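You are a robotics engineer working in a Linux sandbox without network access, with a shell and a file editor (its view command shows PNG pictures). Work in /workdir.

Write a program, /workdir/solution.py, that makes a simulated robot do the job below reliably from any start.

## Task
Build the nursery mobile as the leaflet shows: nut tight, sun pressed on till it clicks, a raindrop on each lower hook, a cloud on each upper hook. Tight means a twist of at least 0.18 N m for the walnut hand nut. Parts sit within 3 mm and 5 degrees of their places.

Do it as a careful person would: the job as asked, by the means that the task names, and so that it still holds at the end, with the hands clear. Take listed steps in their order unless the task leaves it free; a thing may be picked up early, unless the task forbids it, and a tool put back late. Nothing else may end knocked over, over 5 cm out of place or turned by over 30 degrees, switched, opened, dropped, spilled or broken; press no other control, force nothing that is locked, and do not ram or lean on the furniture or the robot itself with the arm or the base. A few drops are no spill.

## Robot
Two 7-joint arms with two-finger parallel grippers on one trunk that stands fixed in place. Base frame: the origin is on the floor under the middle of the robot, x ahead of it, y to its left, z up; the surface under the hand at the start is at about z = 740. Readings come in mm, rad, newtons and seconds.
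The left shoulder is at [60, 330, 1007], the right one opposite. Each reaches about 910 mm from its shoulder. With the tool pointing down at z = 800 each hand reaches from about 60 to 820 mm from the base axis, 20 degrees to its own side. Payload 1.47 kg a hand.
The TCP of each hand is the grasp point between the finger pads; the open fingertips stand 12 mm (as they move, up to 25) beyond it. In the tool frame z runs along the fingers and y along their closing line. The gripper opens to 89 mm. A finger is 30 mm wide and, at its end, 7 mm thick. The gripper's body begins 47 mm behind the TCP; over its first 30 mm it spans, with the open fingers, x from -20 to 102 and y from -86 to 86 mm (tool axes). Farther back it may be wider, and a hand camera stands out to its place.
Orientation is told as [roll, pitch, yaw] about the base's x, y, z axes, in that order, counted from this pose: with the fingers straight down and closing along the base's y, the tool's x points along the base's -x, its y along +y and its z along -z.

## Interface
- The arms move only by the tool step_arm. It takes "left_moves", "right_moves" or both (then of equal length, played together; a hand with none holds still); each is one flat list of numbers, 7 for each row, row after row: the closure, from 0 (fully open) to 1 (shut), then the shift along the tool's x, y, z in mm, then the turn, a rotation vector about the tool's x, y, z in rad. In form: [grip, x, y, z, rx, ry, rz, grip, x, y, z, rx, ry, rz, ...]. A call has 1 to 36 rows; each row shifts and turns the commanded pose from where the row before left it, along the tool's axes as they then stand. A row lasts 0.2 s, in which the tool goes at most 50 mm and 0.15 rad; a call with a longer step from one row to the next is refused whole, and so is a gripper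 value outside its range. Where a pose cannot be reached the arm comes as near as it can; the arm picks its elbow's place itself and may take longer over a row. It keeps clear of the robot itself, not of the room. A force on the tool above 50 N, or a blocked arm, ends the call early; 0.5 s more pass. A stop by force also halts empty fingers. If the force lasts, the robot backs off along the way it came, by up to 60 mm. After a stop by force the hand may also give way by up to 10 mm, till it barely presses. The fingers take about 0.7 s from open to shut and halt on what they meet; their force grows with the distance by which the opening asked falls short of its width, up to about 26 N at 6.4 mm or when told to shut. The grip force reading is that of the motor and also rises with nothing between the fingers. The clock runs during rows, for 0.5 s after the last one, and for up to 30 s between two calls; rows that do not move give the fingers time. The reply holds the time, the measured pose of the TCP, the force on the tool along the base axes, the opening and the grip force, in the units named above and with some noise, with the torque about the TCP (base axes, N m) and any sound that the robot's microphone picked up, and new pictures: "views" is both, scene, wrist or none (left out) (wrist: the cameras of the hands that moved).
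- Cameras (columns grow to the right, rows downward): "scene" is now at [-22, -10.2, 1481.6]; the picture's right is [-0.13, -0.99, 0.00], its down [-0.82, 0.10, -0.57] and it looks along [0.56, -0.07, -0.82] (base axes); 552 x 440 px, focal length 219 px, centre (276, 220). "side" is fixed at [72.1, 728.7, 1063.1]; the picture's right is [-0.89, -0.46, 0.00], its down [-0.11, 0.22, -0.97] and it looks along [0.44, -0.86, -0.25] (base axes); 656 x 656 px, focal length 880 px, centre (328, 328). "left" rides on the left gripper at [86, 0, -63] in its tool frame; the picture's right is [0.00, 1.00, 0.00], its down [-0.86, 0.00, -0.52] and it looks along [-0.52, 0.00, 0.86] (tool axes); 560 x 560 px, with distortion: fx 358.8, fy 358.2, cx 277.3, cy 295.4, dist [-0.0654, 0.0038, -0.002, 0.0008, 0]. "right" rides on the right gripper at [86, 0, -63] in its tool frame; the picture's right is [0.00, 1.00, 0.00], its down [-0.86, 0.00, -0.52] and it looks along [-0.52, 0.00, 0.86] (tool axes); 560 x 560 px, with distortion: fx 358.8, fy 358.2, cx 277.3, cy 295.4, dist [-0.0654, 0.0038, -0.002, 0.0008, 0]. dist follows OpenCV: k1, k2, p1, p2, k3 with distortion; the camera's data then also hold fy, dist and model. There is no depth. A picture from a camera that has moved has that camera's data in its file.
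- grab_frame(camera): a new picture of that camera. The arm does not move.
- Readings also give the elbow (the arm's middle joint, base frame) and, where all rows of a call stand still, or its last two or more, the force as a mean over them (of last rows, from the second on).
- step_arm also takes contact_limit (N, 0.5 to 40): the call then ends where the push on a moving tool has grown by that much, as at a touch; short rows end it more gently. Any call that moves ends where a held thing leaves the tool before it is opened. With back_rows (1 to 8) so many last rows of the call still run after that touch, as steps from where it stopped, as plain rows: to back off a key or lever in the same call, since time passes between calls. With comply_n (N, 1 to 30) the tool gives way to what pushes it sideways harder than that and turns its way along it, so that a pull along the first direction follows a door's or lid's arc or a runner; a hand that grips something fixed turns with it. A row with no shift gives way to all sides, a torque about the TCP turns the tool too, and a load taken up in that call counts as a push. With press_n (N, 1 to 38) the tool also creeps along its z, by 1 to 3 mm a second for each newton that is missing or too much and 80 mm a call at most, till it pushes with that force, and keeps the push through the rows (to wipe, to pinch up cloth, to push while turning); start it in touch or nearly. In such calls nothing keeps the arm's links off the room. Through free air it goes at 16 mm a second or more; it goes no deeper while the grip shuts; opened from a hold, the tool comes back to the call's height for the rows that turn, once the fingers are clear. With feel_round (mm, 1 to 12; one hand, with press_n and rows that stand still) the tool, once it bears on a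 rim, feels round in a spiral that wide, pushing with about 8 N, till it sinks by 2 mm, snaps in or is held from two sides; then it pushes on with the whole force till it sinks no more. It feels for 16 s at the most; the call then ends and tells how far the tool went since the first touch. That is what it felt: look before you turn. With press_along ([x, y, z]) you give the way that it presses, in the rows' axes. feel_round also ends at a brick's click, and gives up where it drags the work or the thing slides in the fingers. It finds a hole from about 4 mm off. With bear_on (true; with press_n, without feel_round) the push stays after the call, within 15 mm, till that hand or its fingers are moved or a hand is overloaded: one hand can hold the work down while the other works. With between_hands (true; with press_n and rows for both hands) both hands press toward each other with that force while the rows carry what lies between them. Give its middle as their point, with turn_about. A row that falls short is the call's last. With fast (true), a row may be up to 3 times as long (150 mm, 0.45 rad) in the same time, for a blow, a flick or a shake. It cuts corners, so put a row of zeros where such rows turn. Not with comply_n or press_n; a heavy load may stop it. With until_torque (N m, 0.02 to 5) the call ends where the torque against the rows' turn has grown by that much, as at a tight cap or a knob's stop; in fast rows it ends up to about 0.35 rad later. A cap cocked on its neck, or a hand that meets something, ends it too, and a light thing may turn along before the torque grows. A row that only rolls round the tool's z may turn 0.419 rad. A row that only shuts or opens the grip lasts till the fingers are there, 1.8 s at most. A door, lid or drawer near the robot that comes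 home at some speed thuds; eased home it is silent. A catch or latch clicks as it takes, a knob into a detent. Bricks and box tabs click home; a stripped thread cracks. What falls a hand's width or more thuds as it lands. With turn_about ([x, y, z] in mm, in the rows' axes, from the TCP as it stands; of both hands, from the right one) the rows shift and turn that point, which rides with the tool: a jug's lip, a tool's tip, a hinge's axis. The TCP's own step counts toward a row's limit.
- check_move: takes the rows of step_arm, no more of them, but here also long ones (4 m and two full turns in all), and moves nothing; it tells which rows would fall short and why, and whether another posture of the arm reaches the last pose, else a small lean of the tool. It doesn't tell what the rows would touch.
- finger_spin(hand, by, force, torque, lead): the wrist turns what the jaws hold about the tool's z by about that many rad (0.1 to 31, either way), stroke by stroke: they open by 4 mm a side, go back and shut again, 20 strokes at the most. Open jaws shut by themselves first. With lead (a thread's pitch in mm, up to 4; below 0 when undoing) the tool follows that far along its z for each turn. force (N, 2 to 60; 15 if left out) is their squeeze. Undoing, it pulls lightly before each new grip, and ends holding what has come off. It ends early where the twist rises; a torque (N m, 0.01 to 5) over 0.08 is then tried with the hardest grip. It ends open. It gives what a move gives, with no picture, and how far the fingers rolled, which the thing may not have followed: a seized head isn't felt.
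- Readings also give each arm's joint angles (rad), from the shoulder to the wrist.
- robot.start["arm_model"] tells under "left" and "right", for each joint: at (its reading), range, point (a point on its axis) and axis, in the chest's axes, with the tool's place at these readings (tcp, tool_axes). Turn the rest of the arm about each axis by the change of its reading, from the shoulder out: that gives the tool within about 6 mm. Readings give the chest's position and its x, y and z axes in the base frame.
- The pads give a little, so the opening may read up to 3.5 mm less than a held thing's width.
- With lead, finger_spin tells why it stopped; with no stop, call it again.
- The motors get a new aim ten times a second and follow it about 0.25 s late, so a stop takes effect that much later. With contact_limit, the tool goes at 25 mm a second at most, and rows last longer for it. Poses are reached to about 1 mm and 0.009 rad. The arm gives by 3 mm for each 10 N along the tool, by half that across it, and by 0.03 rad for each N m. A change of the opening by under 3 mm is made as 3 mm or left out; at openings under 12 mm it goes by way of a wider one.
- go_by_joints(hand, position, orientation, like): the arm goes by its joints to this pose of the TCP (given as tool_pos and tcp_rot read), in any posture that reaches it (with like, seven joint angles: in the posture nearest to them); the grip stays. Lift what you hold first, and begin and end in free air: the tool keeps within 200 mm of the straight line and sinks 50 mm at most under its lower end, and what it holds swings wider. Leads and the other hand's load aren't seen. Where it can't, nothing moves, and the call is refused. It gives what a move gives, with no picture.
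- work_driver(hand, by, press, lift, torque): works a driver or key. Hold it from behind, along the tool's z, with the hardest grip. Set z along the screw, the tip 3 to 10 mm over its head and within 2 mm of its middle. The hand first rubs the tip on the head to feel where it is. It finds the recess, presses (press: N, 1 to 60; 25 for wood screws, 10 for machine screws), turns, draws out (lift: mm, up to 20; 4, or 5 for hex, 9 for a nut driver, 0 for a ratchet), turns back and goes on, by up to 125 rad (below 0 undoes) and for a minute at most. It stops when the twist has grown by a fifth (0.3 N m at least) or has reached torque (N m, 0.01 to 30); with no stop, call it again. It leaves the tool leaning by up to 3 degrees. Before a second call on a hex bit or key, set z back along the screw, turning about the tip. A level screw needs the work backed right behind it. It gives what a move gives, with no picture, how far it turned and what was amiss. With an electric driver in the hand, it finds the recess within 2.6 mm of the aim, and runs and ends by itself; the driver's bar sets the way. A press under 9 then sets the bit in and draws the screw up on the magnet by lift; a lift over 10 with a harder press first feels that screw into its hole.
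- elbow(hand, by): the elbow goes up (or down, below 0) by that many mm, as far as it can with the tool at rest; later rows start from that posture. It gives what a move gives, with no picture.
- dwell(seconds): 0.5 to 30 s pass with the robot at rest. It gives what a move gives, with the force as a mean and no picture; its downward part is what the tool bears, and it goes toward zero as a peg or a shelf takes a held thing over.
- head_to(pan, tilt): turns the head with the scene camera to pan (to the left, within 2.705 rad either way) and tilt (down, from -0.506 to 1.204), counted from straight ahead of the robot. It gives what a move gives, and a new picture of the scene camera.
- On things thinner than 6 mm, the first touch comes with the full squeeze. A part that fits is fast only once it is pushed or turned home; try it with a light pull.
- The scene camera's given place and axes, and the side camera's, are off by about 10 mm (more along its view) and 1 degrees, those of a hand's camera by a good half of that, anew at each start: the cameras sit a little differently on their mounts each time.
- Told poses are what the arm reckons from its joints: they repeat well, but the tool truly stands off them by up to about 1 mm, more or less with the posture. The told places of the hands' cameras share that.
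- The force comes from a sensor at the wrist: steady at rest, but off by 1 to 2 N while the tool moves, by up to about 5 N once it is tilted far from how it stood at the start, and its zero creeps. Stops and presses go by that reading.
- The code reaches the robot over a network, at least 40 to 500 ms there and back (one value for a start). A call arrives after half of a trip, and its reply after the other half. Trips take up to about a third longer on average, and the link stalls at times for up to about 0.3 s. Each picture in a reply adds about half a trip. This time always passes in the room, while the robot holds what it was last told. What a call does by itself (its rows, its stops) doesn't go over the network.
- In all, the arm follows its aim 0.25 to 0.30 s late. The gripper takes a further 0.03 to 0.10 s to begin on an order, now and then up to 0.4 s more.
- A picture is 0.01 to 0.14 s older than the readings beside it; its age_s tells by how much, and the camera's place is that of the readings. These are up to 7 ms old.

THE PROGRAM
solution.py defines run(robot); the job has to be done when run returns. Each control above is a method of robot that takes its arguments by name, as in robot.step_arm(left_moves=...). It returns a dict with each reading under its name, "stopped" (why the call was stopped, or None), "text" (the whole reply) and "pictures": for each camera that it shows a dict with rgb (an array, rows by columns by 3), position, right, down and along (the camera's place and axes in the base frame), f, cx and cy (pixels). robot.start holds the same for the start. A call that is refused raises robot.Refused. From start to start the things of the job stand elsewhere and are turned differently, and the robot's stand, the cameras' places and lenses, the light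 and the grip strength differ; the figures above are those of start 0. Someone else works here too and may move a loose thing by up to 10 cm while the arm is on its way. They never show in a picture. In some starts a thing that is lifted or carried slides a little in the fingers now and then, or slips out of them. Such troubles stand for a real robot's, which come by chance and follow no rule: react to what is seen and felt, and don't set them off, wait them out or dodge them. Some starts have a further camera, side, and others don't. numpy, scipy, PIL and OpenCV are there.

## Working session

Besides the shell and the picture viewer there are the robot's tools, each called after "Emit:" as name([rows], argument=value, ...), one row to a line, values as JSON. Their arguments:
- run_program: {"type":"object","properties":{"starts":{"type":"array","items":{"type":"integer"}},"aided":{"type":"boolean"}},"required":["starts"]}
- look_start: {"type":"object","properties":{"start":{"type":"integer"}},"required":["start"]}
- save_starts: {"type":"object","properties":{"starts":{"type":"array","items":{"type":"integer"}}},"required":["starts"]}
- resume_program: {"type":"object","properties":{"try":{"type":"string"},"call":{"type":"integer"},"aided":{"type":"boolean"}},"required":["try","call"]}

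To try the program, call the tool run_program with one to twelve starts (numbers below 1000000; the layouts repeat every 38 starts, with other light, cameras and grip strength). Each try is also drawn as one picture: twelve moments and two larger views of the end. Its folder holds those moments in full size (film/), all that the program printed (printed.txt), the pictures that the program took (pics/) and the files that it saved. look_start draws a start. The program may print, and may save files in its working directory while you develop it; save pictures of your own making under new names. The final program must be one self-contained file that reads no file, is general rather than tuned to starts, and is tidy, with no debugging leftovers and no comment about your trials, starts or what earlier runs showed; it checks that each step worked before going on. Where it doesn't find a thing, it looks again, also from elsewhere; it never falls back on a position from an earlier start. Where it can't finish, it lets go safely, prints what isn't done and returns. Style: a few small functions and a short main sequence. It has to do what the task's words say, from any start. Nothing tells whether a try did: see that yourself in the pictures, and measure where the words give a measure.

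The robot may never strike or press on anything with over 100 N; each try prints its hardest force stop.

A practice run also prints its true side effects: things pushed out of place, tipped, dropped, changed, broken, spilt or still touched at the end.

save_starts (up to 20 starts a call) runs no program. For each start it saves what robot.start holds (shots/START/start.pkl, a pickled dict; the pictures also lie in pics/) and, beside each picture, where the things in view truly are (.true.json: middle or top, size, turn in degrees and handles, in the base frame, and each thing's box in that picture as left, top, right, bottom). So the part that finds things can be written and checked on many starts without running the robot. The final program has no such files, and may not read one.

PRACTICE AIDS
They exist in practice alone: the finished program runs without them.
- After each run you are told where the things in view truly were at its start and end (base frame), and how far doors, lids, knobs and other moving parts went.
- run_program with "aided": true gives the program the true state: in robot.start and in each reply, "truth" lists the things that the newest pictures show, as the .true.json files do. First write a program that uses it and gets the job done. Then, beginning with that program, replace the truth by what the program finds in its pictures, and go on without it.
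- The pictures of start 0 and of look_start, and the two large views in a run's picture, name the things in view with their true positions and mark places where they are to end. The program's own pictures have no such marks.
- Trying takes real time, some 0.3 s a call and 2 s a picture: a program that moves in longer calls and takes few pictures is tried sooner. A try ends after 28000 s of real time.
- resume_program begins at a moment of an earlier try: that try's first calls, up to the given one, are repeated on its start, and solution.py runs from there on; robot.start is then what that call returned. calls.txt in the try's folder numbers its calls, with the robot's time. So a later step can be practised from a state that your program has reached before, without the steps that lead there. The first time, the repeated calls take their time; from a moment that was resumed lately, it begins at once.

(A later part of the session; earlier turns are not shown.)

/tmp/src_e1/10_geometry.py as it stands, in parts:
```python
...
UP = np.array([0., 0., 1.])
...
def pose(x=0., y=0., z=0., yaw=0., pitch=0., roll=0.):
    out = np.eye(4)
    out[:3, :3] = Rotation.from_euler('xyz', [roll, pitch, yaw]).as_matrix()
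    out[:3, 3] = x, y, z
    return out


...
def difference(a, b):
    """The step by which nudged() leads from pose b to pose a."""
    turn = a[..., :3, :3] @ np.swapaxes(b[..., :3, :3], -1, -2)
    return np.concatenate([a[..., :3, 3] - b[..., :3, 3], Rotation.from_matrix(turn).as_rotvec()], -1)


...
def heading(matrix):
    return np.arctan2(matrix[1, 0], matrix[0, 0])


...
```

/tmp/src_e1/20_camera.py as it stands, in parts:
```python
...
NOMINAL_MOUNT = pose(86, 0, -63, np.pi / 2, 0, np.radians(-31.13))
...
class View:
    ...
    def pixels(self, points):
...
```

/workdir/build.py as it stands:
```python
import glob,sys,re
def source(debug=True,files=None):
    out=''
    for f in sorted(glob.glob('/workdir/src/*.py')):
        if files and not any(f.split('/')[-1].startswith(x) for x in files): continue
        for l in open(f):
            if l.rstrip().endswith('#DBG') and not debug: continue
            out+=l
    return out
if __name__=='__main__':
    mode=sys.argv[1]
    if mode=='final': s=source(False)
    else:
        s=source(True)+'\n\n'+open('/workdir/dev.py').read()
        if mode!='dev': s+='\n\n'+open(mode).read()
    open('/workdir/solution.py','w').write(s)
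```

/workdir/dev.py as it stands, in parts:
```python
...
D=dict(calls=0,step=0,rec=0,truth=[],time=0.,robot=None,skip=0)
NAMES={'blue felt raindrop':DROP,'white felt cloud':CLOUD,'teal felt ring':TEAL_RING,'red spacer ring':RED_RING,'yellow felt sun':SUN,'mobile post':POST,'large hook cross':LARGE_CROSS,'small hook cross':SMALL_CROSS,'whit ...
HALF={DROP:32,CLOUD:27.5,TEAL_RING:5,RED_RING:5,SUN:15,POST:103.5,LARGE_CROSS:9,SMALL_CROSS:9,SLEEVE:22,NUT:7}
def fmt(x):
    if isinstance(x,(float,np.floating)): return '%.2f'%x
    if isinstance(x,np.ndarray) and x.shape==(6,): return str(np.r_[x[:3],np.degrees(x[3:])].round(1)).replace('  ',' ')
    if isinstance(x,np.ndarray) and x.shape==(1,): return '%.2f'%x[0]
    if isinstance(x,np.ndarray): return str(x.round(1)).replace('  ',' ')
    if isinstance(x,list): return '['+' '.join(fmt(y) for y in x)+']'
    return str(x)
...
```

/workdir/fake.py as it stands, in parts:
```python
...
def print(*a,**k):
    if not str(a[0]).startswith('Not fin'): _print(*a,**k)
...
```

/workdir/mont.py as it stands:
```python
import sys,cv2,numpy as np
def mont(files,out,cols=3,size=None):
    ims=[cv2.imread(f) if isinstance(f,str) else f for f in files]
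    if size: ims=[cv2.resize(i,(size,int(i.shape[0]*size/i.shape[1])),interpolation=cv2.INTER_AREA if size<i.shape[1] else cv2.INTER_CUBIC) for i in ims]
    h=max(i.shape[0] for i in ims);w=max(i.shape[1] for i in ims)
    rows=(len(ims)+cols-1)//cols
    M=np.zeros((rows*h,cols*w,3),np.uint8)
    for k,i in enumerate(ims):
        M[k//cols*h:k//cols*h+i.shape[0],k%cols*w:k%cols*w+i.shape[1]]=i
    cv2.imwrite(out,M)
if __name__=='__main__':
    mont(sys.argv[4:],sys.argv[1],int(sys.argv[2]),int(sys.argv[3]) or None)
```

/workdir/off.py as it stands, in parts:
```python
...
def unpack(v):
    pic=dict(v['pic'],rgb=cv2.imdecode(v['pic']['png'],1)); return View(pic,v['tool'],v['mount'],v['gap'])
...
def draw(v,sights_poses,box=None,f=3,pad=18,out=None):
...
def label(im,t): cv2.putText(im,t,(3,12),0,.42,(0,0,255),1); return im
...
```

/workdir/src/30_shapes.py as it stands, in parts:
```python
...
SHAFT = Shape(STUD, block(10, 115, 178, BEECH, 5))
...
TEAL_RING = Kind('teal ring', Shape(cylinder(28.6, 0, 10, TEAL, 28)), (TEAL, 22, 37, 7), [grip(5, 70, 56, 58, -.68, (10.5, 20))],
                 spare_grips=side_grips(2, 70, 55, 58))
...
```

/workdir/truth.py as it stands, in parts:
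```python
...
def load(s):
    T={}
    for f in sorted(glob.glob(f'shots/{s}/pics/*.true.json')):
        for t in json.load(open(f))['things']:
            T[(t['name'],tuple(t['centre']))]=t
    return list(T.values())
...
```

```bash
cd /workdir && for s in 17 18 22 23 26 29 30 33 36; do echo "== $s"; grep -v "identify\|POSTURE\|^[0-9]* [0-9]*s    " runs/033_start$s/notes.txt | awk '/STEP.*teal/{f=1} /STEP.*make_room/{if(f)exit} f' | grep "across\|hold\|TROUBLE\|track\|shut\|learn" | cut -c1-250 | head -14; done
```

```text
== 17
135 249s   shut 56.40 [-0.8 -2.9 1.9] [ 0.3 0.  0.9 0. -0.3 -0. ]
136 250s   learn 0.31 0.66 [-1.3 0.1 0.  0. -0.1 -0. ] TRUE e[0. 2.7 0.4] yaw 0 tilt 0/0
145 266s hold teal ring 55.50 0.59 slid 0.73 [-0.5 0.  1.5 -0.  1.  0. ] TRUE e[ 0.1 -2.1 0.7] yaw 0 tilt 0/0
145 266s track post 0.52 [460.9 91.7 751.3] [ 0.8 -0.4 0.3 -0.  0.  0. ]
150 279s across 0.50 [ 0.5 4.8 -0. -0. -0.  0. ] 0.68 [-0.6 -5.2 -0. -0.  0.  0. ] TRUE e[ 0.  1.4 -1.2] yaw 0 tilt 0/1 post TRUE e[ 0.2 -5.5 0.5] yaw 1 tilt 0/0
173 301s hold teal ring 56.10 0.00 slid 0.52 [ -1.2 -0. -15.7 -0.  -1.5  0. ] TRUE e[-0.9 -2.9 -8.5] yaw 0 tilt 0/12
173 301s TROUBLE the teal ring does not go over the shoulder of the post
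208 368s   shut 55.50 [-0.7 -2.1 2.1] [-0.  0.  0.4 0.  0.1 0. ]
209 369s   learn 0.30 0.61 [-0.7 0.1 0.  0. -0.1 0. ] TRUE e[0.5 2.9 0.4] yaw 0 tilt 0/0
218 386s hold teal ring 55.50 0.64 slid 0.61 [-0.5 -0.  1.4 0.  0.8 -0. ] TRUE e[-0.3 -1.5 0.2] yaw 0 tilt 0/0
218 386s track post 0.51 [460.8 92.2 751.1] [-0.1 0.5 0.1 -0.  0.  0. ]
223 399s across 0.52 [ 0.7 2.5 -0. -0. -0.  0. ] 0.70 [-0.4 -1.8 -0.  0.  0. -0. ] TRUE e[0.4 0.5 0.3] yaw 0 tilt 0/0 post TRUE e[ 0.4 -1.6 0.5] yaw 1 tilt 0/0
247 421s hold teal ring 56.70 0.00 slid 0.00 [-0.3 -0. -1.9 -0. -0.  0. ] TRUE e[ 0.2 -0.8 -5.4] yaw 0 tilt 0/28
247 421s TROUBLE the teal ring is not in the hand
== 18
164 316s   shut 54.50 [-0.6 -0.5 0.8] [-0. -0.  0.1 -0.  0.1 0. ]
165 317s   learn 0.77 0.83 [-0.4 0.1 0.  0.  0.1 0. ] TRUE e[-0.8 0.5 -0.4] yaw 0 tilt 0/0
183 352s   shut 55.90 [ 0.5 -0.2 0.6] [-0.1 0.  0.3 0. -0.1 0. ]
184 352s   learn 0.43 0.56 [ 0.5 -0.  0.  0. -0. -0. ] TRUE e[-1. -0.7 -0.7] yaw 0 tilt 0/0
189 362s hold teal ring 55.90 0.61 slid 0.77 [-0.3 0.  1.5 -0.  1.  0. ] TRUE e[-0.9 0.2 0. ] yaw 0 tilt 0/0
189 362s track post 0.53 [409.7 41.1 750.4] [-0.5 -1.1 -0.6 -0.  0.  0. ]
194 375s across 0.48 [ 1. -4. 0. 0. -0. -0.] 0.66 [ 0.2 4.5 0.  0. -0.  0. ] TRUE e[-0.3 -3.1 -1.6] yaw 0 tilt 0/1 post TRUE e[-0.2 4.6 0.5] yaw -0 tilt 0/0
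218 398s hold teal ring 55.90 0.00 slid 0.41 [ -0.6  0. -15.9 -0.  1.4 -0. ] TRUE e[-2.1 1. -8.1] yaw 0 tilt 0/11
218 398s TROUBLE the teal ring does not go over the shoulder of the post
259 482s   shut 54.70 [ 0. -0.2 0.9] [ 0.  0. -0. -0.  0.2 0. ]
260 483s   learn 0.82 0.84 [-0.7 0.1 0.  0. -0.1 -0. ] TRUE e[-0.6 -2. -2.2] yaw 0 tilt 44/42
265 493s hold teal ring 54.70 0.80 slid 0.80 [-0.  0.  0.3 0.  0. -0. ] TRUE e[-1.4 -3.  0.1] yaw 0 tilt 0/2
265 493s track post 0.43 [410.2 42.2 751.5] [ 0.6 1.1 0.5 0.  0. -0. ]
270 506s across 0.38 [ 1.8 3.2 -0. -0. -0.  0. ] 0.75 [-0.2 -4.5 0. -0.  0.  0. ] TRUE e[ 0.5 0.4 -0.5] yaw 0 tilt 0/2 post TRUE e[ 0. -4.3 0.5] yaw -0 tilt 0/0
== 22
102 180s   shut 56.30 [-0.5 0.2 0. ] [ 0.6 0.  0.2 -0. -0.1 0. ]
103 180s   learn 0.37 0.61 [-0.6 -0. -0. -0.  0.  0. ] TRUE e[0.1 0.5 0.1] yaw 0 tilt 0/0
112 197s hold teal ring 56.30 0.69 slid 0.72 [-0. -0.1 0.3 0.  0.1 -0. ] TRUE e[-0.3 -1.  0.6] yaw 0 tilt 0/0
112 197s track post 0.49 [460.2 92.6 751.3] [-0.1 0.3 0.3 0.  0.  0. ]
117 210s across 0.53 [ 0.8 2.  0. -0. -0.  0. ] 0.64 [-0.5 -2.2 -0.  0. -0. -0. ] TRUE e[0.4 1. 0.1] yaw 0 tilt 0/1 post TRUE e[-0.3 -1.7 0.5] yaw 1 tilt 0/0
140 230s hold teal ring 56.80 0.00 slid 0.40 [ -0.8  0. -17.3  0.  -2.5 -0. ] TRUE e[-0.2 -0.6 -3.9] yaw 0 tilt 1/29
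140 230s TROUBLE the teal ring does not go over the shoulder of the post
177 299s   shut 56.00 [-0.4 0.1 0.1] [ 0.2 0.  0.2 -0. -0.3 0. ]
178 300s   learn 0.38 0.63 [-0.6 -0.  0. -0. -0.  0. ] TRUE e[1.1 1.4 0.1] yaw 0 tilt 0/0
187 316s hold teal ring 56.00 0.59 slid 0.59 [ 0.5 0.2 0.6 0.1 -0.5 -0. ] TRUE e[ 0.2 -0.4 1.3] yaw 0 tilt 0/1
187 316s track post 0.48 [460.1 92.2 751.2] [-0.1 -0.4 0.2 0.  0.  0. ]
192 329s across 0.51 [ 0.9 0.2 0. -0. -0.  0. ] 0.65 [-0.1 -2.7 -0.  0. -0.  0. ] TRUE e[ 0.9 -0.3 0.9] yaw 0 tilt 0/1 post TRUE e[-0.1 -2.6 0.5] yaw -0 tilt 0/0
215 349s hold teal ring 56.30 0.05 slid 0.62 [-1. -0. -9.6 0.  3.5 0. ] TRUE e[-0.5 -0.9 -2.2] yaw 0 tilt 0/17
215 349s TROUBLE the teal ring does not go over the shoulder of the post
== 23
116 221s   shut 55.20 [-0.2 0.4 0.6] [ 0.3 -0. -1.  0. -0.1 0. ]
117 222s   learn 0.82 0.84 [ 0.8 -0.  0.  0.  0. -0. ] TRUE e[0.3 0.1 0.4] yaw 0 tilt 0/1
136 260s   shut 56.00 [-0.7 -0.2 1.5] [ 0.3 -0.  0. -0.  0.2 -0. ]
137 261s   learn 0.53 0.66 [ 0.8 0.  0.  0.  0. -0. ] TRUE e[0.7 1.1 0.9] yaw 0 tilt 0/0
144 275s hold teal ring 56.00 0.70 slid 0.75 [ 0.3 0.  0.2 0.  0.3 -0. ] TRUE e[-0.1 0.2 1.8] yaw 0 tilt 0/0
144 275s track post 0.48 [460.6 92.2 751.2] [ 0.8 -0.1 0.2 -0. -0.  0. ]
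148 286s across 0.52 [ 0.3 -0.6 0.  0. -0. -0. ] 0.65 [-0.2 -0.3 -0.  0.  0.  0. ] TRUE e[ 0.1 -0.2 0.5] yaw 0 tilt 0/0 post TRUE e[ 0.4 -0.1 0.5] yaw 0 tilt 0/0
170 305s hold teal ring 56.00 0.31 slid 0.80 [-0.2 0. -0.1 -0.  5.3 -0. ] TRUE e[-0.  0.7 1.5] yaw 0 tilt 0/7
== 26
121 228s   shut 55.10 [-0.1 -0.1 0.1] [ 0.3 0. -0.4 0. -0.4 0. ]
122 229s   learn 0.77 0.83 [-0.6 0.1 0. -0.  0.1 0. ] TRUE e[-0.2 0.4 -0.3] yaw 0 tilt 0/0
138 261s   shut 55.40 [1.3 1. 0.6] [-0.8 -0.  0.3 0.  0.1 -0. ]
139 262s   learn 0.82 0.84 [-0.2 -0.1 0.  0.  0. -0. ] TRUE e[-0.5 0.5 0.3] yaw 0 tilt 1/0
146 275s hold teal ring 55.40 0.80 slid 0.80 [ 0.1 -0.  0.2 0.  0. -0. ] TRUE e[-0.3 -0.1 0.7] yaw 0 tilt 0/1
146 275s track post 0.44 [410.3 -7.2 752. ] [ 0.6 0.8 1.  0.  0. -0. ]
151 288s across 0.56 [ 0.4 2. -0. -0. -0.  0. ] 0.69 [-0.2 -0.6 0. -0.  0. -0. ] TRUE e[0.1 2.5 0.1] yaw 0 tilt 0/1 post TRUE e[0.1 0.3 0.5] yaw -0 tilt 0/0
174 311s hold teal ring 56.50 0.00 slid 0.00 [ 0.1 0.  1.8 0. -0.1 -0. ] TRUE e[-0.5 -0. -4.4] yaw 0 tilt 0/27
174 311s TROUBLE the teal ring is not in the hand
211 388s   shut 56.50 [1.1 1.1 1. ] [-0.2 -0. -0.1 0. -0. -0. ]
212 389s   learn 0.82 0.84 [-0.4 -0. -0.  0.  0.1 -0. ] TRUE e[ 0.3 -0.1 0.3] yaw 0 tilt 1/0
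219 402s hold teal ring 56.50 0.29 slid 0.81 [ 0.7 -0.  1.8 -0. -0.  0. ] TRUE e[-0.1 0.  2. ] yaw 0 tilt 0/1
219 402s track post 0.45 [410.1 -7.6 751.7] [-0.2 -0.4 0.7 0.  0. -0. ]
224 415s across 0.57 [ 0.3 3. -0. -0.  0.  0. ] 0.67 [-0.1 0.3 -0.  0.  0. -0. ] TRUE e[-0.4 2.  0.1] yaw 0 tilt 0/1 post TRUE e[-0.  0.8 0.5] yaw -0 tilt 0/0
== 29
132 281s   shut 55.50 [-1.5 -0.1 3.5] [ 0.7 -0.  0.2 0. -0.1 -0. ]
133 282s   learn 0.68 0.84 [ 0.5 -0.3 0.  0.  0. -0. ] TRUE e[0.3 0.5 1.5] yaw 0 tilt 0/0
142 303s TROUBLE the teal ring is not where it was
169 360s   shut 55.10 [-0.4 -0.2 0.4] [ 0.8 0.  0.  0.  0. -0. ]
170 361s   learn 0.83 0.84 [ 0.1 -0.  0.  0.  0.  0. ] TRUE e[0.3 0.3 0.2] yaw 0 tilt 0/0
188 403s   shut 55.50 [-1. -0.1 1.8] [-0.8 -0.  0.1 0.  0.1 -0. ]
189 404s   learn 0.65 0.71 [ 0.3 0.  0.  0.  0.1 -0. ] TRUE e[ 0.6 -0.1 -0. ] yaw 0 tilt 0/1
196 419s hold teal ring 55.50 0.81 slid 0.81 [ 0.1 -0.  0.2 0.  0.1 -0. ] TRUE e[-0.8 1.  0.1] yaw 0 tilt 0/1
196 419s track post 0.54 [409.9 91.6 751.1] [ 0.2 -0.3 0.1 -0.  0.  0. ]
200 432s across 0.48 [ 0.5 -2.8 -0.  0. -0. -0. ] 0.64 [0.4 0.3 0. 0. 0. 0. ] TRUE e[ 0.1 -1.6 -0.7] yaw 0 tilt 0/1 post TRUE e[ 0.2 -0.1 0.5] yaw -0 tilt 0/0
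222 457s hold teal ring 55.50 0.42 slid 0.80 [-1.1 0. -1.1 -0.1 3.3 -0. ] TRUE e[-1.1 1.3 -0.8] yaw 0 tilt 0/6
== 30
138 287s   shut 56.30 [ 1.5 0.7 -0.7] [ 1. -0. -0.1 -0. -0.3 -0. ]
139 288s   learn 0.43 0.60 [-1.1 0.2 0.  0. -0.  0. ] TRUE e[0.5 0.7 0.6] yaw 0 tilt 0/0
147 305s hold teal ring 56.30 0.60 slid 0.78 [-0.2 -0.1 1.4 0.  1.1 -0. ] TRUE e[-1.3 -2.2 1. ] yaw 0 tilt 0/0
147 305s track post 0.51 [459.8 -8.3 751.4] [-0.1 -0.3 0.4 0.  0.  0. ]
152 319s across 0.49 [ 2.2 5.5 -0. -0. -0.  0. ] 0.66 [ 0.9 -3.7 -0. -0. -0.  0. ] TRUE e[ 1.1 2.5 -1.1] yaw 0 tilt 0/1 post TRUE e[ 0.8 -4.  0.5] yaw 1 tilt 0/0
176 345s hold teal ring 56.80 0.00 slid 0.44 [ -2.1 -0. -13.2 -0.  -8.5  0. ] TRUE e[-1.7 -4.3 -5. ] yaw 0 tilt 0/29
176 345s TROUBLE the teal ring does not go over the shoulder of the post
211 423s   shut 56.00 [ 1.7 0.3 -0.9] [ 0.6 0. -0.1 -0.  0.1 -0. ]
212 424s   learn 0.44 0.61 [-1.1 0.1 0.  0. -0.  0. ] TRUE e[0.7 0.7 0.6] yaw 0 tilt 0/0
220 441s hold teal ring 56.00 0.57 slid 0.76 [-0.1 -0.1 1.4 0.  1.2 -0. ] TRUE e[-0.5 -0.9 0.5] yaw 0 tilt 0/0
220 441s track post 0.50 [459.4 -8.3 751.6] [-0.4 -0.  0.6 0.  0.  0. ]
225 454s across 0.47 [ 1.8 5.  0. -0. -0.  0. ] 0.64 [ 0.6 -3.7 -0. -0. -0.  0. ] TRUE e[ 0.6 2.2 -0.9] yaw 0 tilt 0/1 post TRUE e[-0. -4.  0.5] yaw -0 tilt 0/0
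249 480s hold teal ring 56.30 0.02 slid 0.41 [ -0.2 -0. -17.1  0.  -0.2 -0. ] TRUE e[-2.3 -4.2 -3.7] yaw 0 tilt 0/30
249 480s TROUBLE the teal ring does not go over the shoulder of the post
== 33
132 260s   shut 55.60 [-0.1 0.5 0.5] [ 0.1 0. -0.3 0.  0.1 -0. ]
133 261s   learn 0.70 0.82 [-0.6 -0.  0. -0.  0.  0. ] TRUE e[0.2 1. 0. ] yaw 0 tilt 0/0
151 298s   shut 56.00 [ 0.3 -0.2 0.8] [-0.1 0. -0. -0. -0.  0. ]
152 299s   learn 0.37 0.54 [ 0.3 -0.  0.  0. -0. -0. ] TRUE e[-0.1 1.3 0.2] yaw 0 tilt 0/0
157 310s hold teal ring 56.00 0.60 slid 0.80 [-0.4 0.1 1.7 -0.  1.  0. ] TRUE e[-0.7 1.4 -0.2] yaw 0 tilt 0/0
157 310s track post 0.49 [410.1 41.5 750.9] [-0.4 -0.6 -0.1 -0.  0.  0. ]
162 323s across 0.44 [ 2.7 -4.3 -0.  0. -0. -0. ] 0.65 [ 0.5 5.1 -0.  0. -0.  0. ] TRUE e[ 0.1 -2.5 -0.8] yaw 0 tilt 0/1 post TRUE e[0.6 4.6 0.5] yaw -0 tilt 0/0
186 346s hold teal ring 56.00 0.01 slid 0.59 [ 1.8 -0. -14.5 -0.  4.1 -0. ] TRUE e[ -3.  2.4 -10.2] yaw 0 tilt 0/3
186 346s TROUBLE the teal ring does not go over the shoulder of the post
225 430s   shut 55.30 [-0.4 0.6 -0.7] [-0.2 -0.  0.1 0. -0.1 0. ]
226 431s   learn 0.60 0.67 [-0.3 -0.2 -0. -0. -0. -0. ] TRUE e[ 0.8 3. -1.8] yaw 0 tilt 48/50
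246 471s   shut 55.60 [ 0.1 -0.3 0.2] [ 0.4 -0. -0.5 0. -0.2 0. ]
247 472s   learn 0.34 0.56 [-0.6 0.1 -0.  0.  0. -0. ] TRUE e[-0.3 2.3 -0.2] yaw 0 tilt 0/1
252 483s hold teal ring 55.60 0.67 slid 0.75 [-0.1 0.  0.6 -0.  0.2 0. ] TRUE e[-2.1 1.5 -0.7] yaw 0 tilt 0/1
== 36
137 261s   shut 54.80 [-0.6 0.7 -0.1] [ 0.3 -0.  0.6 0. -0.3 -0. ]
138 261s   learn 0.81 0.83 [-0.8 0.  0.  0.  0.1 0. ] TRUE e[-0.2 1.3 -0.2] yaw 0 tilt 0/0
155 293s   shut 56.40 [-0.1 0.6 0.2] [ 0.3 0.  0.2 -0. -0.1 0. ]
156 294s   learn 0.75 0.76 [-1.4 0. -0. -0.  0.1 0. ] TRUE e[0.8 1.6 0.1] yaw 0 tilt 0/0
165 309s hold teal ring 56.40 0.81 slid 0.81 [-0.1 0.1 0.4 0. -0.1 -0. ] TRUE e[-0.7 -0.8 -0.3] yaw 0 tilt 0/0
165 309s track post 0.52 [510.4 42.7 751.3] [ 0.5 0.7 0.3 0.  0. -0. ]
170 322s across 0.51 [ 2.1 2.6 -0. -0. -0.  0. ] 0.66 [ 0.9 -6. -0. -0. -0. -0. ] TRUE e[ 1.6 1.9 -0.1] yaw 0 tilt 0/0 post TRUE e[ 1.3 -5.3 0.5] yaw -0 tilt 0/0
193 344s hold teal ring 57.10 0.00 slid 0.44 [ -0.8  0. -17.1  0.  -1.8 -0. ] TRUE e[-1.1 -2.2 -4.3] yaw 0 tilt 0/29
193 344s TROUBLE the teal ring does not go over the shoulder of the post
231 413s   shut 55.90 [-0.6 0.7 1. ] [-0.2 -0. -0.1 -0. -0.3 0. ]
232 414s   learn 0.74 0.75 [-0.5 -0. -0. -0.  0.1 0. ] TRUE e[0.4 1.2 0.3] yaw 0 tilt 0/0
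241 429s hold teal ring 55.90 0.80 slid 0.81 [-0.1 0.1 0.5 0. -0. -0. ] TRUE e[-0.3 -0.6 0.2] yaw 0 tilt 0/0
241 429s track post 0.51 [510.5 41.9 751.3] [ 0.1 -0.8 0.3 0.  0. -0. ]
246 442s across 0.48 [ 2. 2. -0. -0. -0. 0.] 0.64 [ 1. -0.3 -0.  0. -0. -0. ] TRUE e[1.4 1.1 0.4] yaw 0 tilt 0/0 post TRUE e[ 1.5 -0.4 0.5] yaw 1 tilt 0/0
```

```bash
cd /workdir && cat off.py && ls runs/033_start17/rec*across* runs/033_start33/rec*across* runs/033_start36/rec*across*
```

```text
import build,pickle,glob,time,sys
from mont import mont
exec(build.source()+open('/workdir/dev.py').read())
QUIET=[]
def note(*a):
    if a[0] not in QUIET: print(' '.join(fmt(x) for x in a))
def unpack(v):
    pic=dict(v['pic'],rgb=cv2.imdecode(v['pic']['png'],1)); return View(pic,v['tool'],v['mount'],v['gap'])
M=pickle.load(open('/workdir/mounts.pkl','rb'))
S0=pickle.load(open('/workdir/shots/0/start.pkl','rb'))
class Rb: start=S0
np.set_printoptions(precision=2,suppress=True,linewidth=170)
def draw(v,sights_poses,box=None,f=3,pad=18,out=None):
    P=[]
    for sh,T in sights_poses:
        s,o,seen=v.outline(sh,T[None]); P.append(np.c_[s[0],unit(o[0])][seen[0]])
    P=np.vstack(P)
    if box is None:
        if not len(P): return np.zeros((out or 100,out or 100,3),np.uint8)
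        c=(P[:,:2].min(0)+P[:,:2].max(0))/2; h=min(279,np.ptp(P[:,:2],axis=0).max()/2+pad); c=np.clip(c,h,559-h); box=np.r_[c-h,c+h].astype(int)
    if out: f=out/(box[2]-box[0])
    im=cv2.resize(np.ascontiguousarray(v.picture['rgb'][box[1]:box[3],box[0]:box[2],::-1]),None,fx=f,fy=f,interpolation=cv2.INTER_CUBIC)
    for x,y,nx,ny in P:
        a=(np.array([x,y])-box[:2]+.5)*f-.5; t=np.array([-ny,nx])*3
        cv2.line(im,tuple(((a-t)*16).astype(int).tolist()),tuple(((a+t)*16).astype(int).tolist()),(255,0,255),1,cv2.LINE_AA,4)
    return cv2.resize(im,(out,out)) if out else im
def label(im,t): cv2.putText(im,t,(3,12),0,.42,(0,0,255),1); return im
LOGS=sorted(glob.glob('/workdir/runs/02[01]*/log.pkl'))
runs/033_start17/rec_150_across.pkl
runs/033_start17/rec_223_across.pkl
runs/033_start17/rec_298_across.pkl
runs/033_start17/rec_373_across.pkl
runs/033_start33/rec_162_across.pkl
runs/033_start33/rec_257_across.pkl
runs/033_start33/rec_383_across.pkl
runs/033_start36/rec_170_across.pkl
runs/033_start36/rec_246_across.pkl
```

```bash
cd /workdir && export OMP_NUM_THREADS=1 && cat mont.py && cat > t21.py <<'E'
from off import *
ims=[]
for f in sys.argv[1:]:
    r=pickle.load(open(f,'rb')); v=unpack(r['view'])
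    T={t['name']:t for t in r['truth']}
    print(f, 'eye',v.eye, 'post',T['mobile post']['centre'],T['mobile post']['tilt'],'ring',T['teal felt ring']['centre'], 'mount', fmt(difference(v.mount,NOMINAL_MOUNT)))
    tp=pose(*np.subtract(T['mobile post']['centre'],[0,0,103.5]),heading(r['post'])); tr=pose(*np.subtract(T['teal felt ring']['centre'],[0,0,5]))
    c=v.pixels(r['prior'][:3,3]+50*UP); box=np.r_[np.clip(c-110,0,340),np.clip(c-110,0,340)+220].astype(int)
    ims+=[label(draw(v,[(SHAFT,r['stud']),(TEAL_RING.shape,r['fit'])],box,out=480),'fit'),label(draw(v,[(SHAFT,tp),(TEAL_RING.shape,tr)],box,out=480),'true')]
cv2.imwrite('v/a.png',np.vstack([np.hstack(ims[i:i+4]) for i in range(0,len(ims),4)]))
E
python t21.py runs/033_start17/rec_150_across.pkl runs/033_start33/rec_162_across.pkl runs/033_start36/rec_170_across.pkl runs/033_start26/rec_151_across.pkl
```

```text
import sys,cv2,numpy as np
def mont(files,out,cols=3,size=None):
    ims=[cv2.imread(f) if isinstance(f,str) else f for f in files]
    if size: ims=[cv2.resize(i,(size,int(i.shape[0]*size/i.shape[1])),interpolation=cv2.INTER_AREA if size<i.shape[1] else cv2.INTER_CUBIC) for i in ims]
    h=max(i.shape[0] for i in ims);w=max(i.shape[1] for i in ims)
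    rows=(len(ims)+cols-1)//cols
    M=np.zeros((rows*h,cols*w,3),np.uint8)
    for k,i in enumerate(ims):
        M[k//cols*h:k//cols*h+i.shape[0],k%cols*w:k%cols*w+i.shape[1]]=i
    cv2.imwrite(out,M)
if __name__=='__main__':
    mont(sys.argv[4:],sys.argv[1],int(sys.argv[2]),int(sys.argv[3]) or None)
runs/033_start17/rec_150_across.pkl eye [ 462.23  -84.92 1026.26] post [460.0, 92.0, 854.0] 0 ring [461.0, 95.0, 861.0] mount [-5.6 -2.5 11.5 -0.5 0.3 0.3]
runs/033_start33/rec_162_across.pkl eye [ 408.11  219.22 1025.02] post [410.0, 42.0, 854.0] 0 ring [413.0, 40.0, 861.0] mount [ 7.9 -2.7 -7.3 -0.7 -0.2 -0. ]
runs/033_start36/rec_170_across.pkl eye [ 511.21 -133.8  1025.66] post [510.0, 42.0, 854.0] 0 ring [511.0, 44.0, 860.0] mount [ 4.6 5.6 -3.9 -0.3 0.  0.2]
runs/033_start26/rec_151_across.pkl eye [ 410.4  -182.61 1026.26] post [410.0, -8.0, 854.0] 0 ring [411.0, -7.0, 859.0] mount [-9.7 3.8 14. -0.  0.2 -0.1]
```

View /workdir/v/a.png

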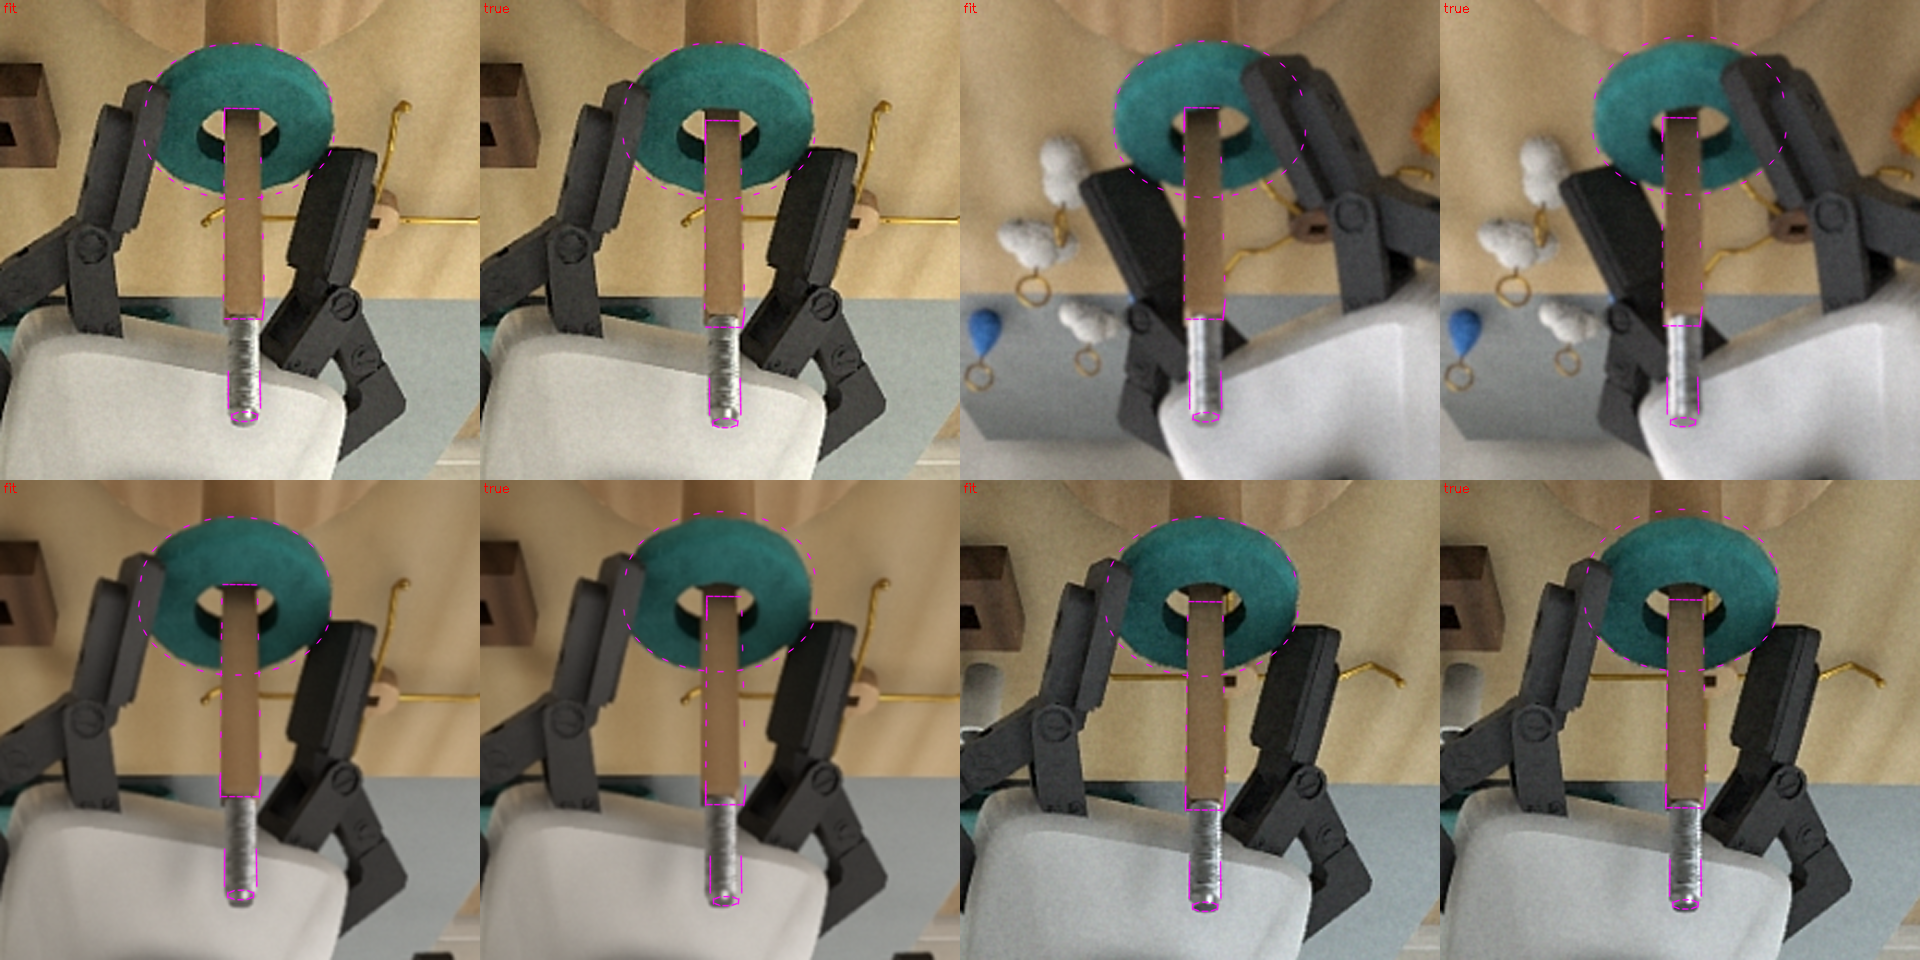

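```bash
cd /workdir && f(){ grep -v "identify\|POSTURE\|^[0-9]* [0-9]*s    " runs/033_start$1/notes.txt; }; echo == 22; f 22 | sed -n '/^215 /,$p' | cut -c1-230 | head -14; echo == 36; f 36 | sed -n '/^246 /,$p' | cut -c1-230 | head -14; echo == 25;  f 25 | sed -n '/STEP 3/,$p' | cut -c1-230 | head -22; grep POSTURE runs/033_start25/notes.txt | head -3;  echo == 28;  f 28 | sed -n '/STEP 5/,$p' | cut -c1-230 | head -12; grep POSTURE runs/033_start28/notes.txt | head -3; echo == 32; f 32 | sed -n '/STEP 4/,$p' | cut -c1-200 | head -60 | awk 'NR<12||NR>44'
```

```text
== 22
215 349s hold teal ring 56.30 0.05 slid 0.62 [-1. -0. -9.6 0.  3.5 0. ] TRUE e[-0.5 -0.9 -2.2] yaw 0 tilt 0/17
215 349s TROUBLE the teal ring does not go over the shoulder of the post
242 401s gone raindrop [290.2 -9.1 746.4]
242 401s pick teal ring left [545.3 316.5 746.8] worth 9.18 grip 0
248 412s   seen teal ring 0.85 [548.4 320.1 746.6] [ 3.1 3.6 -0.1 -0.  0.  0. ] TRUE e[ 0.4 1.1 -0.4] yaw 0 tilt 0/0
251 418s   shut 56.80 [-0.6 0.3 0.4] [-0.2 0. -0.5 -0. -0.1 -0. ]
252 419s   learn 0.38 0.64 [-0.7 0.  0. -0. -0.  0. ] TRUE e[0.8 1.4 0.1] yaw 0 tilt 0/0
261 436s hold teal ring 56.80 0.10 slid 0.74 [ 1.3 -0.1 4.  0.1 0.6 -0. ] TRUE e[-0.  0.  3.4] yaw 0 tilt 0/0
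261 436s track post 0.16 [460.3 90.9 751.8] [ 0.3 -1.3 0.8 -0. -0. -0. ]
261 436s TROUBLE the post is not where it was
287 480s pick teal ring left [548.4 320.1 746.6] worth 9.05 grip 0
293 491s   seen teal ring 0.87 [548.5 321.7 746.5] [ 0.1 1.6 -0.2 -0.  0.  0. ] TRUE e[ 0.5 1.7 -0.5] yaw 0 tilt 0/0
296 497s   shut 56.00 [-0.7 -0.1 0.4] [ 0.6 0. -0. -0. -0.2 0. ]
297 498s   learn 0.38 0.53 [-0.8 0.1 0. -0. -0.  0. ] TRUE e[0.9 0.9 0.2] yaw 0 tilt 0/0
== 36
246 442s across 0.48 [ 2. 2. -0. -0. -0. 0.] 0.64 [ 1. -0.3 -0.  0. -0. -0. ] TRUE e[1.4 1.1 0.4] yaw 0 tilt 0/0 post TRUE e[ 1.5 -0.4 0.5] yaw 1 tilt 0/0
254 450s STOP step_arm stopped in row 1 (left hand): the held thing left the tool; the commanded pose is now the measured one
270 463s hold teal ring 56.90 0.31 slid 0.73 [-1.3 0. -3.8 -0.  5.7 -0. ] TRUE e[-0.5 -0.7 -0.7] yaw 0 tilt 0/15
270 463s TROUBLE the teal ring does not go over the shoulder of the post
298 513s pick teal ring left [335.2 140.1 746.6] worth 14.11 grip 0
305 525s   seen teal ring 0.81 [336. 141.7 746.5] [ 0.8 1.6 -0. -0. -0.  0. ] TRUE e[ 0.  0.7 -0.5] yaw 0 tilt 0/0
308 531s   shut 55.90 [-0.6 1.1 1.2] [ 0.2 -0.  0.1 0. -0.4 -0. ]
309 532s   learn 0.74 0.75 [-0.4 -0.1 -0.  0.  0.1 -0. ] TRUE e[0. 0.9 0. ] yaw 0 tilt 0/0
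318 548s hold teal ring 56.40 0.79 slid 0.81 [ 0.1 0.1 0.6 0. -0. -0. ] TRUE e[-0.1 -0.4 0.1] yaw 0 tilt 0/1
318 548s track post 0.26 [510.5 42.7 753. ] [ 0.  0.8 2. -0.  0.  0. ]
318 548s TROUBLE the post is not where it was
344 592s pick teal ring left [336. 141.7 746.5] worth 14.19 grip 0
351 604s   seen teal ring 0.78 [336.6 142.7 746.5] [ 0.6 1.1 -0. -0.  0.  0. ] TRUE e[ 0.6 0.7 -0.5] yaw 0 tilt 0/0
354 610s   shut 56.40 [-0.4 0.8 0.4] [-0.2 0.  0. -0.  0. -0. ]
== 25
120 207s === STEP 3 make_room
120 207s aside sun [580.5 143.7 743.8] 15.64 [280.8 156. 747. ]
120 207s pick sun left [580.5 143.7 743.8] worth 12.99 grip 1
123 215s TROUBLE the left arm fell short: None
142 244s gone teal ring [565.8 339.1 746.9]
142 244s gone large cross [384.7 283.5 746.5]
142 244s gone sleeve [563.8 264.2 746.7]
142 244s gone small cross [ 529.4 -109.1 746.3]
142 244s gone red ring [ 280.6 -119.4 746.9]
142 244s gone nut [308.8 -47.5 746.9]
142 244s gone sun [580.5 143.7 743.8]
142 244s gone raindrop [ 297.9 -198.2 746.4]
142 244s gone cloud [ 347.3 -233.9 739.6]
142 244s gone raindrop [ 407.6 -138.1 746.4]
142 244s gone cloud [ 412.4 -222.2 739.8]
142 244s gone raindrop [397.8 -1.4 746.8]
142 244s gone cloud [ 496.4 -207.1 746.6]
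142 244s gone raindrop [358.1 66.2 747.2]
142 244s gone cloud [431.6 -65.5 746.6]
144 257s inspect holder 0.43 0.41 
164 300s inspect holder 0.47 0.27 
166 302s inspect holder 0.44 0.15 
38 62s POSTURE [ 0.5 -0.  0.  1.9 -0.  1.3 2.1] [ 0.4 -0.1 0.2 1.9 0.  1.3 2.1]
128 225s POSTURE [0.2 0.1 0. 1.9 0. 1.2 0.2] [ 0.3 0.1 -0.2 1.9 0.  1.2 0.2]
165 302s POSTURE [-0.1 0.1 0.  2.3 0.1 0.5 -0.1] [ 0.1 0.1 -0.2 2.3 0.1 0.5 -0.2]
== 28
126 235s === STEP 5 stack teal ring
126 235s pick teal ring right [615.6 289.2 747.1] worth 9.56 grip 0
130 242s STOP go_by_joints stopped (right hand): the arm was blocked (forearm on something outside); the commanded pose is now the measur
130 242s TROUBLE the right arm fell short: stopped (right hand): the arm was blocked (forearm on something outside); the commanded pose is now the measured one
149 271s pick teal ring right [615.6 289.2 747.1] worth 9.56 grip 0
153 283s STOP go_by_joints stopped (right hand): the arm was blocked (forearm on something outside); the commanded pose is now the measur
153 283s TROUBLE the right arm fell short: stopped (right hand): the arm was blocked (forearm on something outside); the commanded pose is now the measured one
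172 310s pick teal ring right [615.6 289.2 747.1] worth 9.56 grip 0
176 321s STOP go_by_joints stopped (right hand): the arm was blocked (forearm on something outside); the commanded pose is now the measur
176 321s TROUBLE the right arm fell short: stopped (right hand): the arm was blocked (forearm on something outside); the commanded pose is now the measured one
195 350s pick teal ring right [615.6 289.2 747.1] worth 9.56 grip 0
199 361s STOP go_by_joints stopped (right hand): the arm was blocked (forearm on something outside); the commanded pose is now the measur
67 104s POSTURE [ 0.5 -0.  0.  2.1 0.  0.7 -0.1] [ 0.3 -0.  0.2 2.1 0.  0.7 -0.1]
70 124s POSTURE [ 0.7 0.1 0.  2.3 -0.  0.8 1.2] [ 0.4 0.1 0.3 2.3 -0.  0.8 1.2]
== 32
100 189s === STEP 4 stack post
100 189s pick post left [577.2 199.6 749.1] worth 15.17 grip 0
107 200s   seen post 0.65 [577.6 199.5 749. ] [ 0.3 -0.1 -0.1 0.  0. -1.1] TRUE e[-0.4 0.5 0.5] yaw -1 tilt 0/0
110 206s   shut 9.90 [-0.3 -0.2 -0.1] [-0.2 -0. -0.5 0. -0.1 -0. ]
111 207s   learn 0.60 0.65 [-0.3 -0.1 0.  0. -0.  0. ] TRUE e[-0.7 0.4 -0.2] yaw -1 tilt 0/0
117 218s hold post 9.90 0.37 slid 0.40 [ 0.2 0.2 -1.7 -0.1 0.1 0. ] TRUE e[-0.4 0.7 23.5] yaw -0 tilt 0/0
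117 218s track base 0.80 [459.8 92.5 746.6] [ 0.2 0.3 -0.4 -0.  0. -0. ]
119 223s   tap [0. 0.] short 23.00 [ 0. -0.2 -0.4]
122 226s   tap [0. 0.] short 23.20 [-0.1 0.1 0.1]
125 229s   tap [1.1 0. ] short 23.40 [-0.1 -0.2 0. ]
128 233s   tap [0.6 1. ] short 23.10 [-0.1 -0.3 -0.1]
230 345s   tap [ 3. -1.1] short 22.80 [ 0.1 0.5 -0.2]
230 345s TROUBLE the post does not go in
239 365s   tap [0. 0.] short 22.20 [0.2 0.1 0.3]
242 368s   tap [0. 0.] short 22.20 [-0.1 0.1 0.1]
245 372s   tap [1.1 0. ] short 22.20 [0. 0.1 0.3]
248 375s   tap [0.5 1. ] short 22.00 [-0.2 0.5 0.1]
251 378s   tap [-0.5 1. ] short 22.00 [-0.6 0.2 0.2]
254 382s   tap [-1.1 0. ] short 22.10 [-0.3 0.2 0.3]
257 385s   tap [-0.5 -1. ] short 22.00 [-0.3 0.4 0.3]
260 388s   tap [ 0.5 -1. ] short 22.20 [-0.4 0.4 0. ]
263 392s   tap [2.1 0. ] short 22.00 [-0.2 0.5 0. ]
266 395s   tap [1.8 1.1] short 22.10 [-0.1 0.4 0.3]
269 398s   tap [1. 1.8] short 22.00 [-0.3 0.3 0.3]
272 401s   tap [0. 2.1] short 22.00 [-0.3 0.4 0.4]
275 405s   tap [-1.  1.8] short 21.80 [-0.3 0.4 0.4]
278 408s   tap [-1.8 1.1] short 22.10 [-0.6 0.5 0.4]
```

```bash
cd /workdir && sed -n '119,125p' runs/033_start25/calls.txt | cut -c1-330; sed -n '126,132p' runs/033_start28/calls.txt | cut -c1-330; ls runs/033_start25/film runs/033_start28/film; ls runs/033_start25/pics | tail -50 | head -30
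```

```text
119 205.7 s go_by_joints
120 207.4 s step_arm
121 209.4 s step_arm
122 212.2 s go_by_joints
123 214.6 s go_by_joints
124 217.0 s go_by_joints
125 219.2 s go_by_joints
126 234.7 s step_arm
127 236.8 s go_by_joints
128 238.0 s step_arm
129 240.0 s go_by_joints
130 242.2 s go_by_joints
131 244.2 s go_by_joints
132 245.8 s go_by_joints
runs/033_start25/film:
00_0s.png
01_25s.png
02_50s.png
03_82s.png
04_106s.png
05_147s.png
06_186s.png
07_231s.png
08_285s.png
09_397s.png
10_494s.png
11_581s.png

runs/033_start28/film:
00_0s.png
01_19s.png
02_42s.png
03_61s.png
04_80s.png
05_104s.png
06_139s.png
07_176s.png
08_213s.png
09_253s.png
10_316s.png
11_365s.png
319_left.json
319_left.png
321_left.json
321_left.png
324_left.json
324_left.png
326_left.json
326_left.png
328_left.json
328_left.png
331_right.json
331_right.png
333_right.json
333_right.png
335_right.json
335_right.png
337_right.json
337_right.png
340_left.json
340_left.png
343_left.json
343_left.png
345_left.json
345_left.png
347_left.json
347_left.png
349_left.json
349_left.png
351_left.json
351_left.png
```

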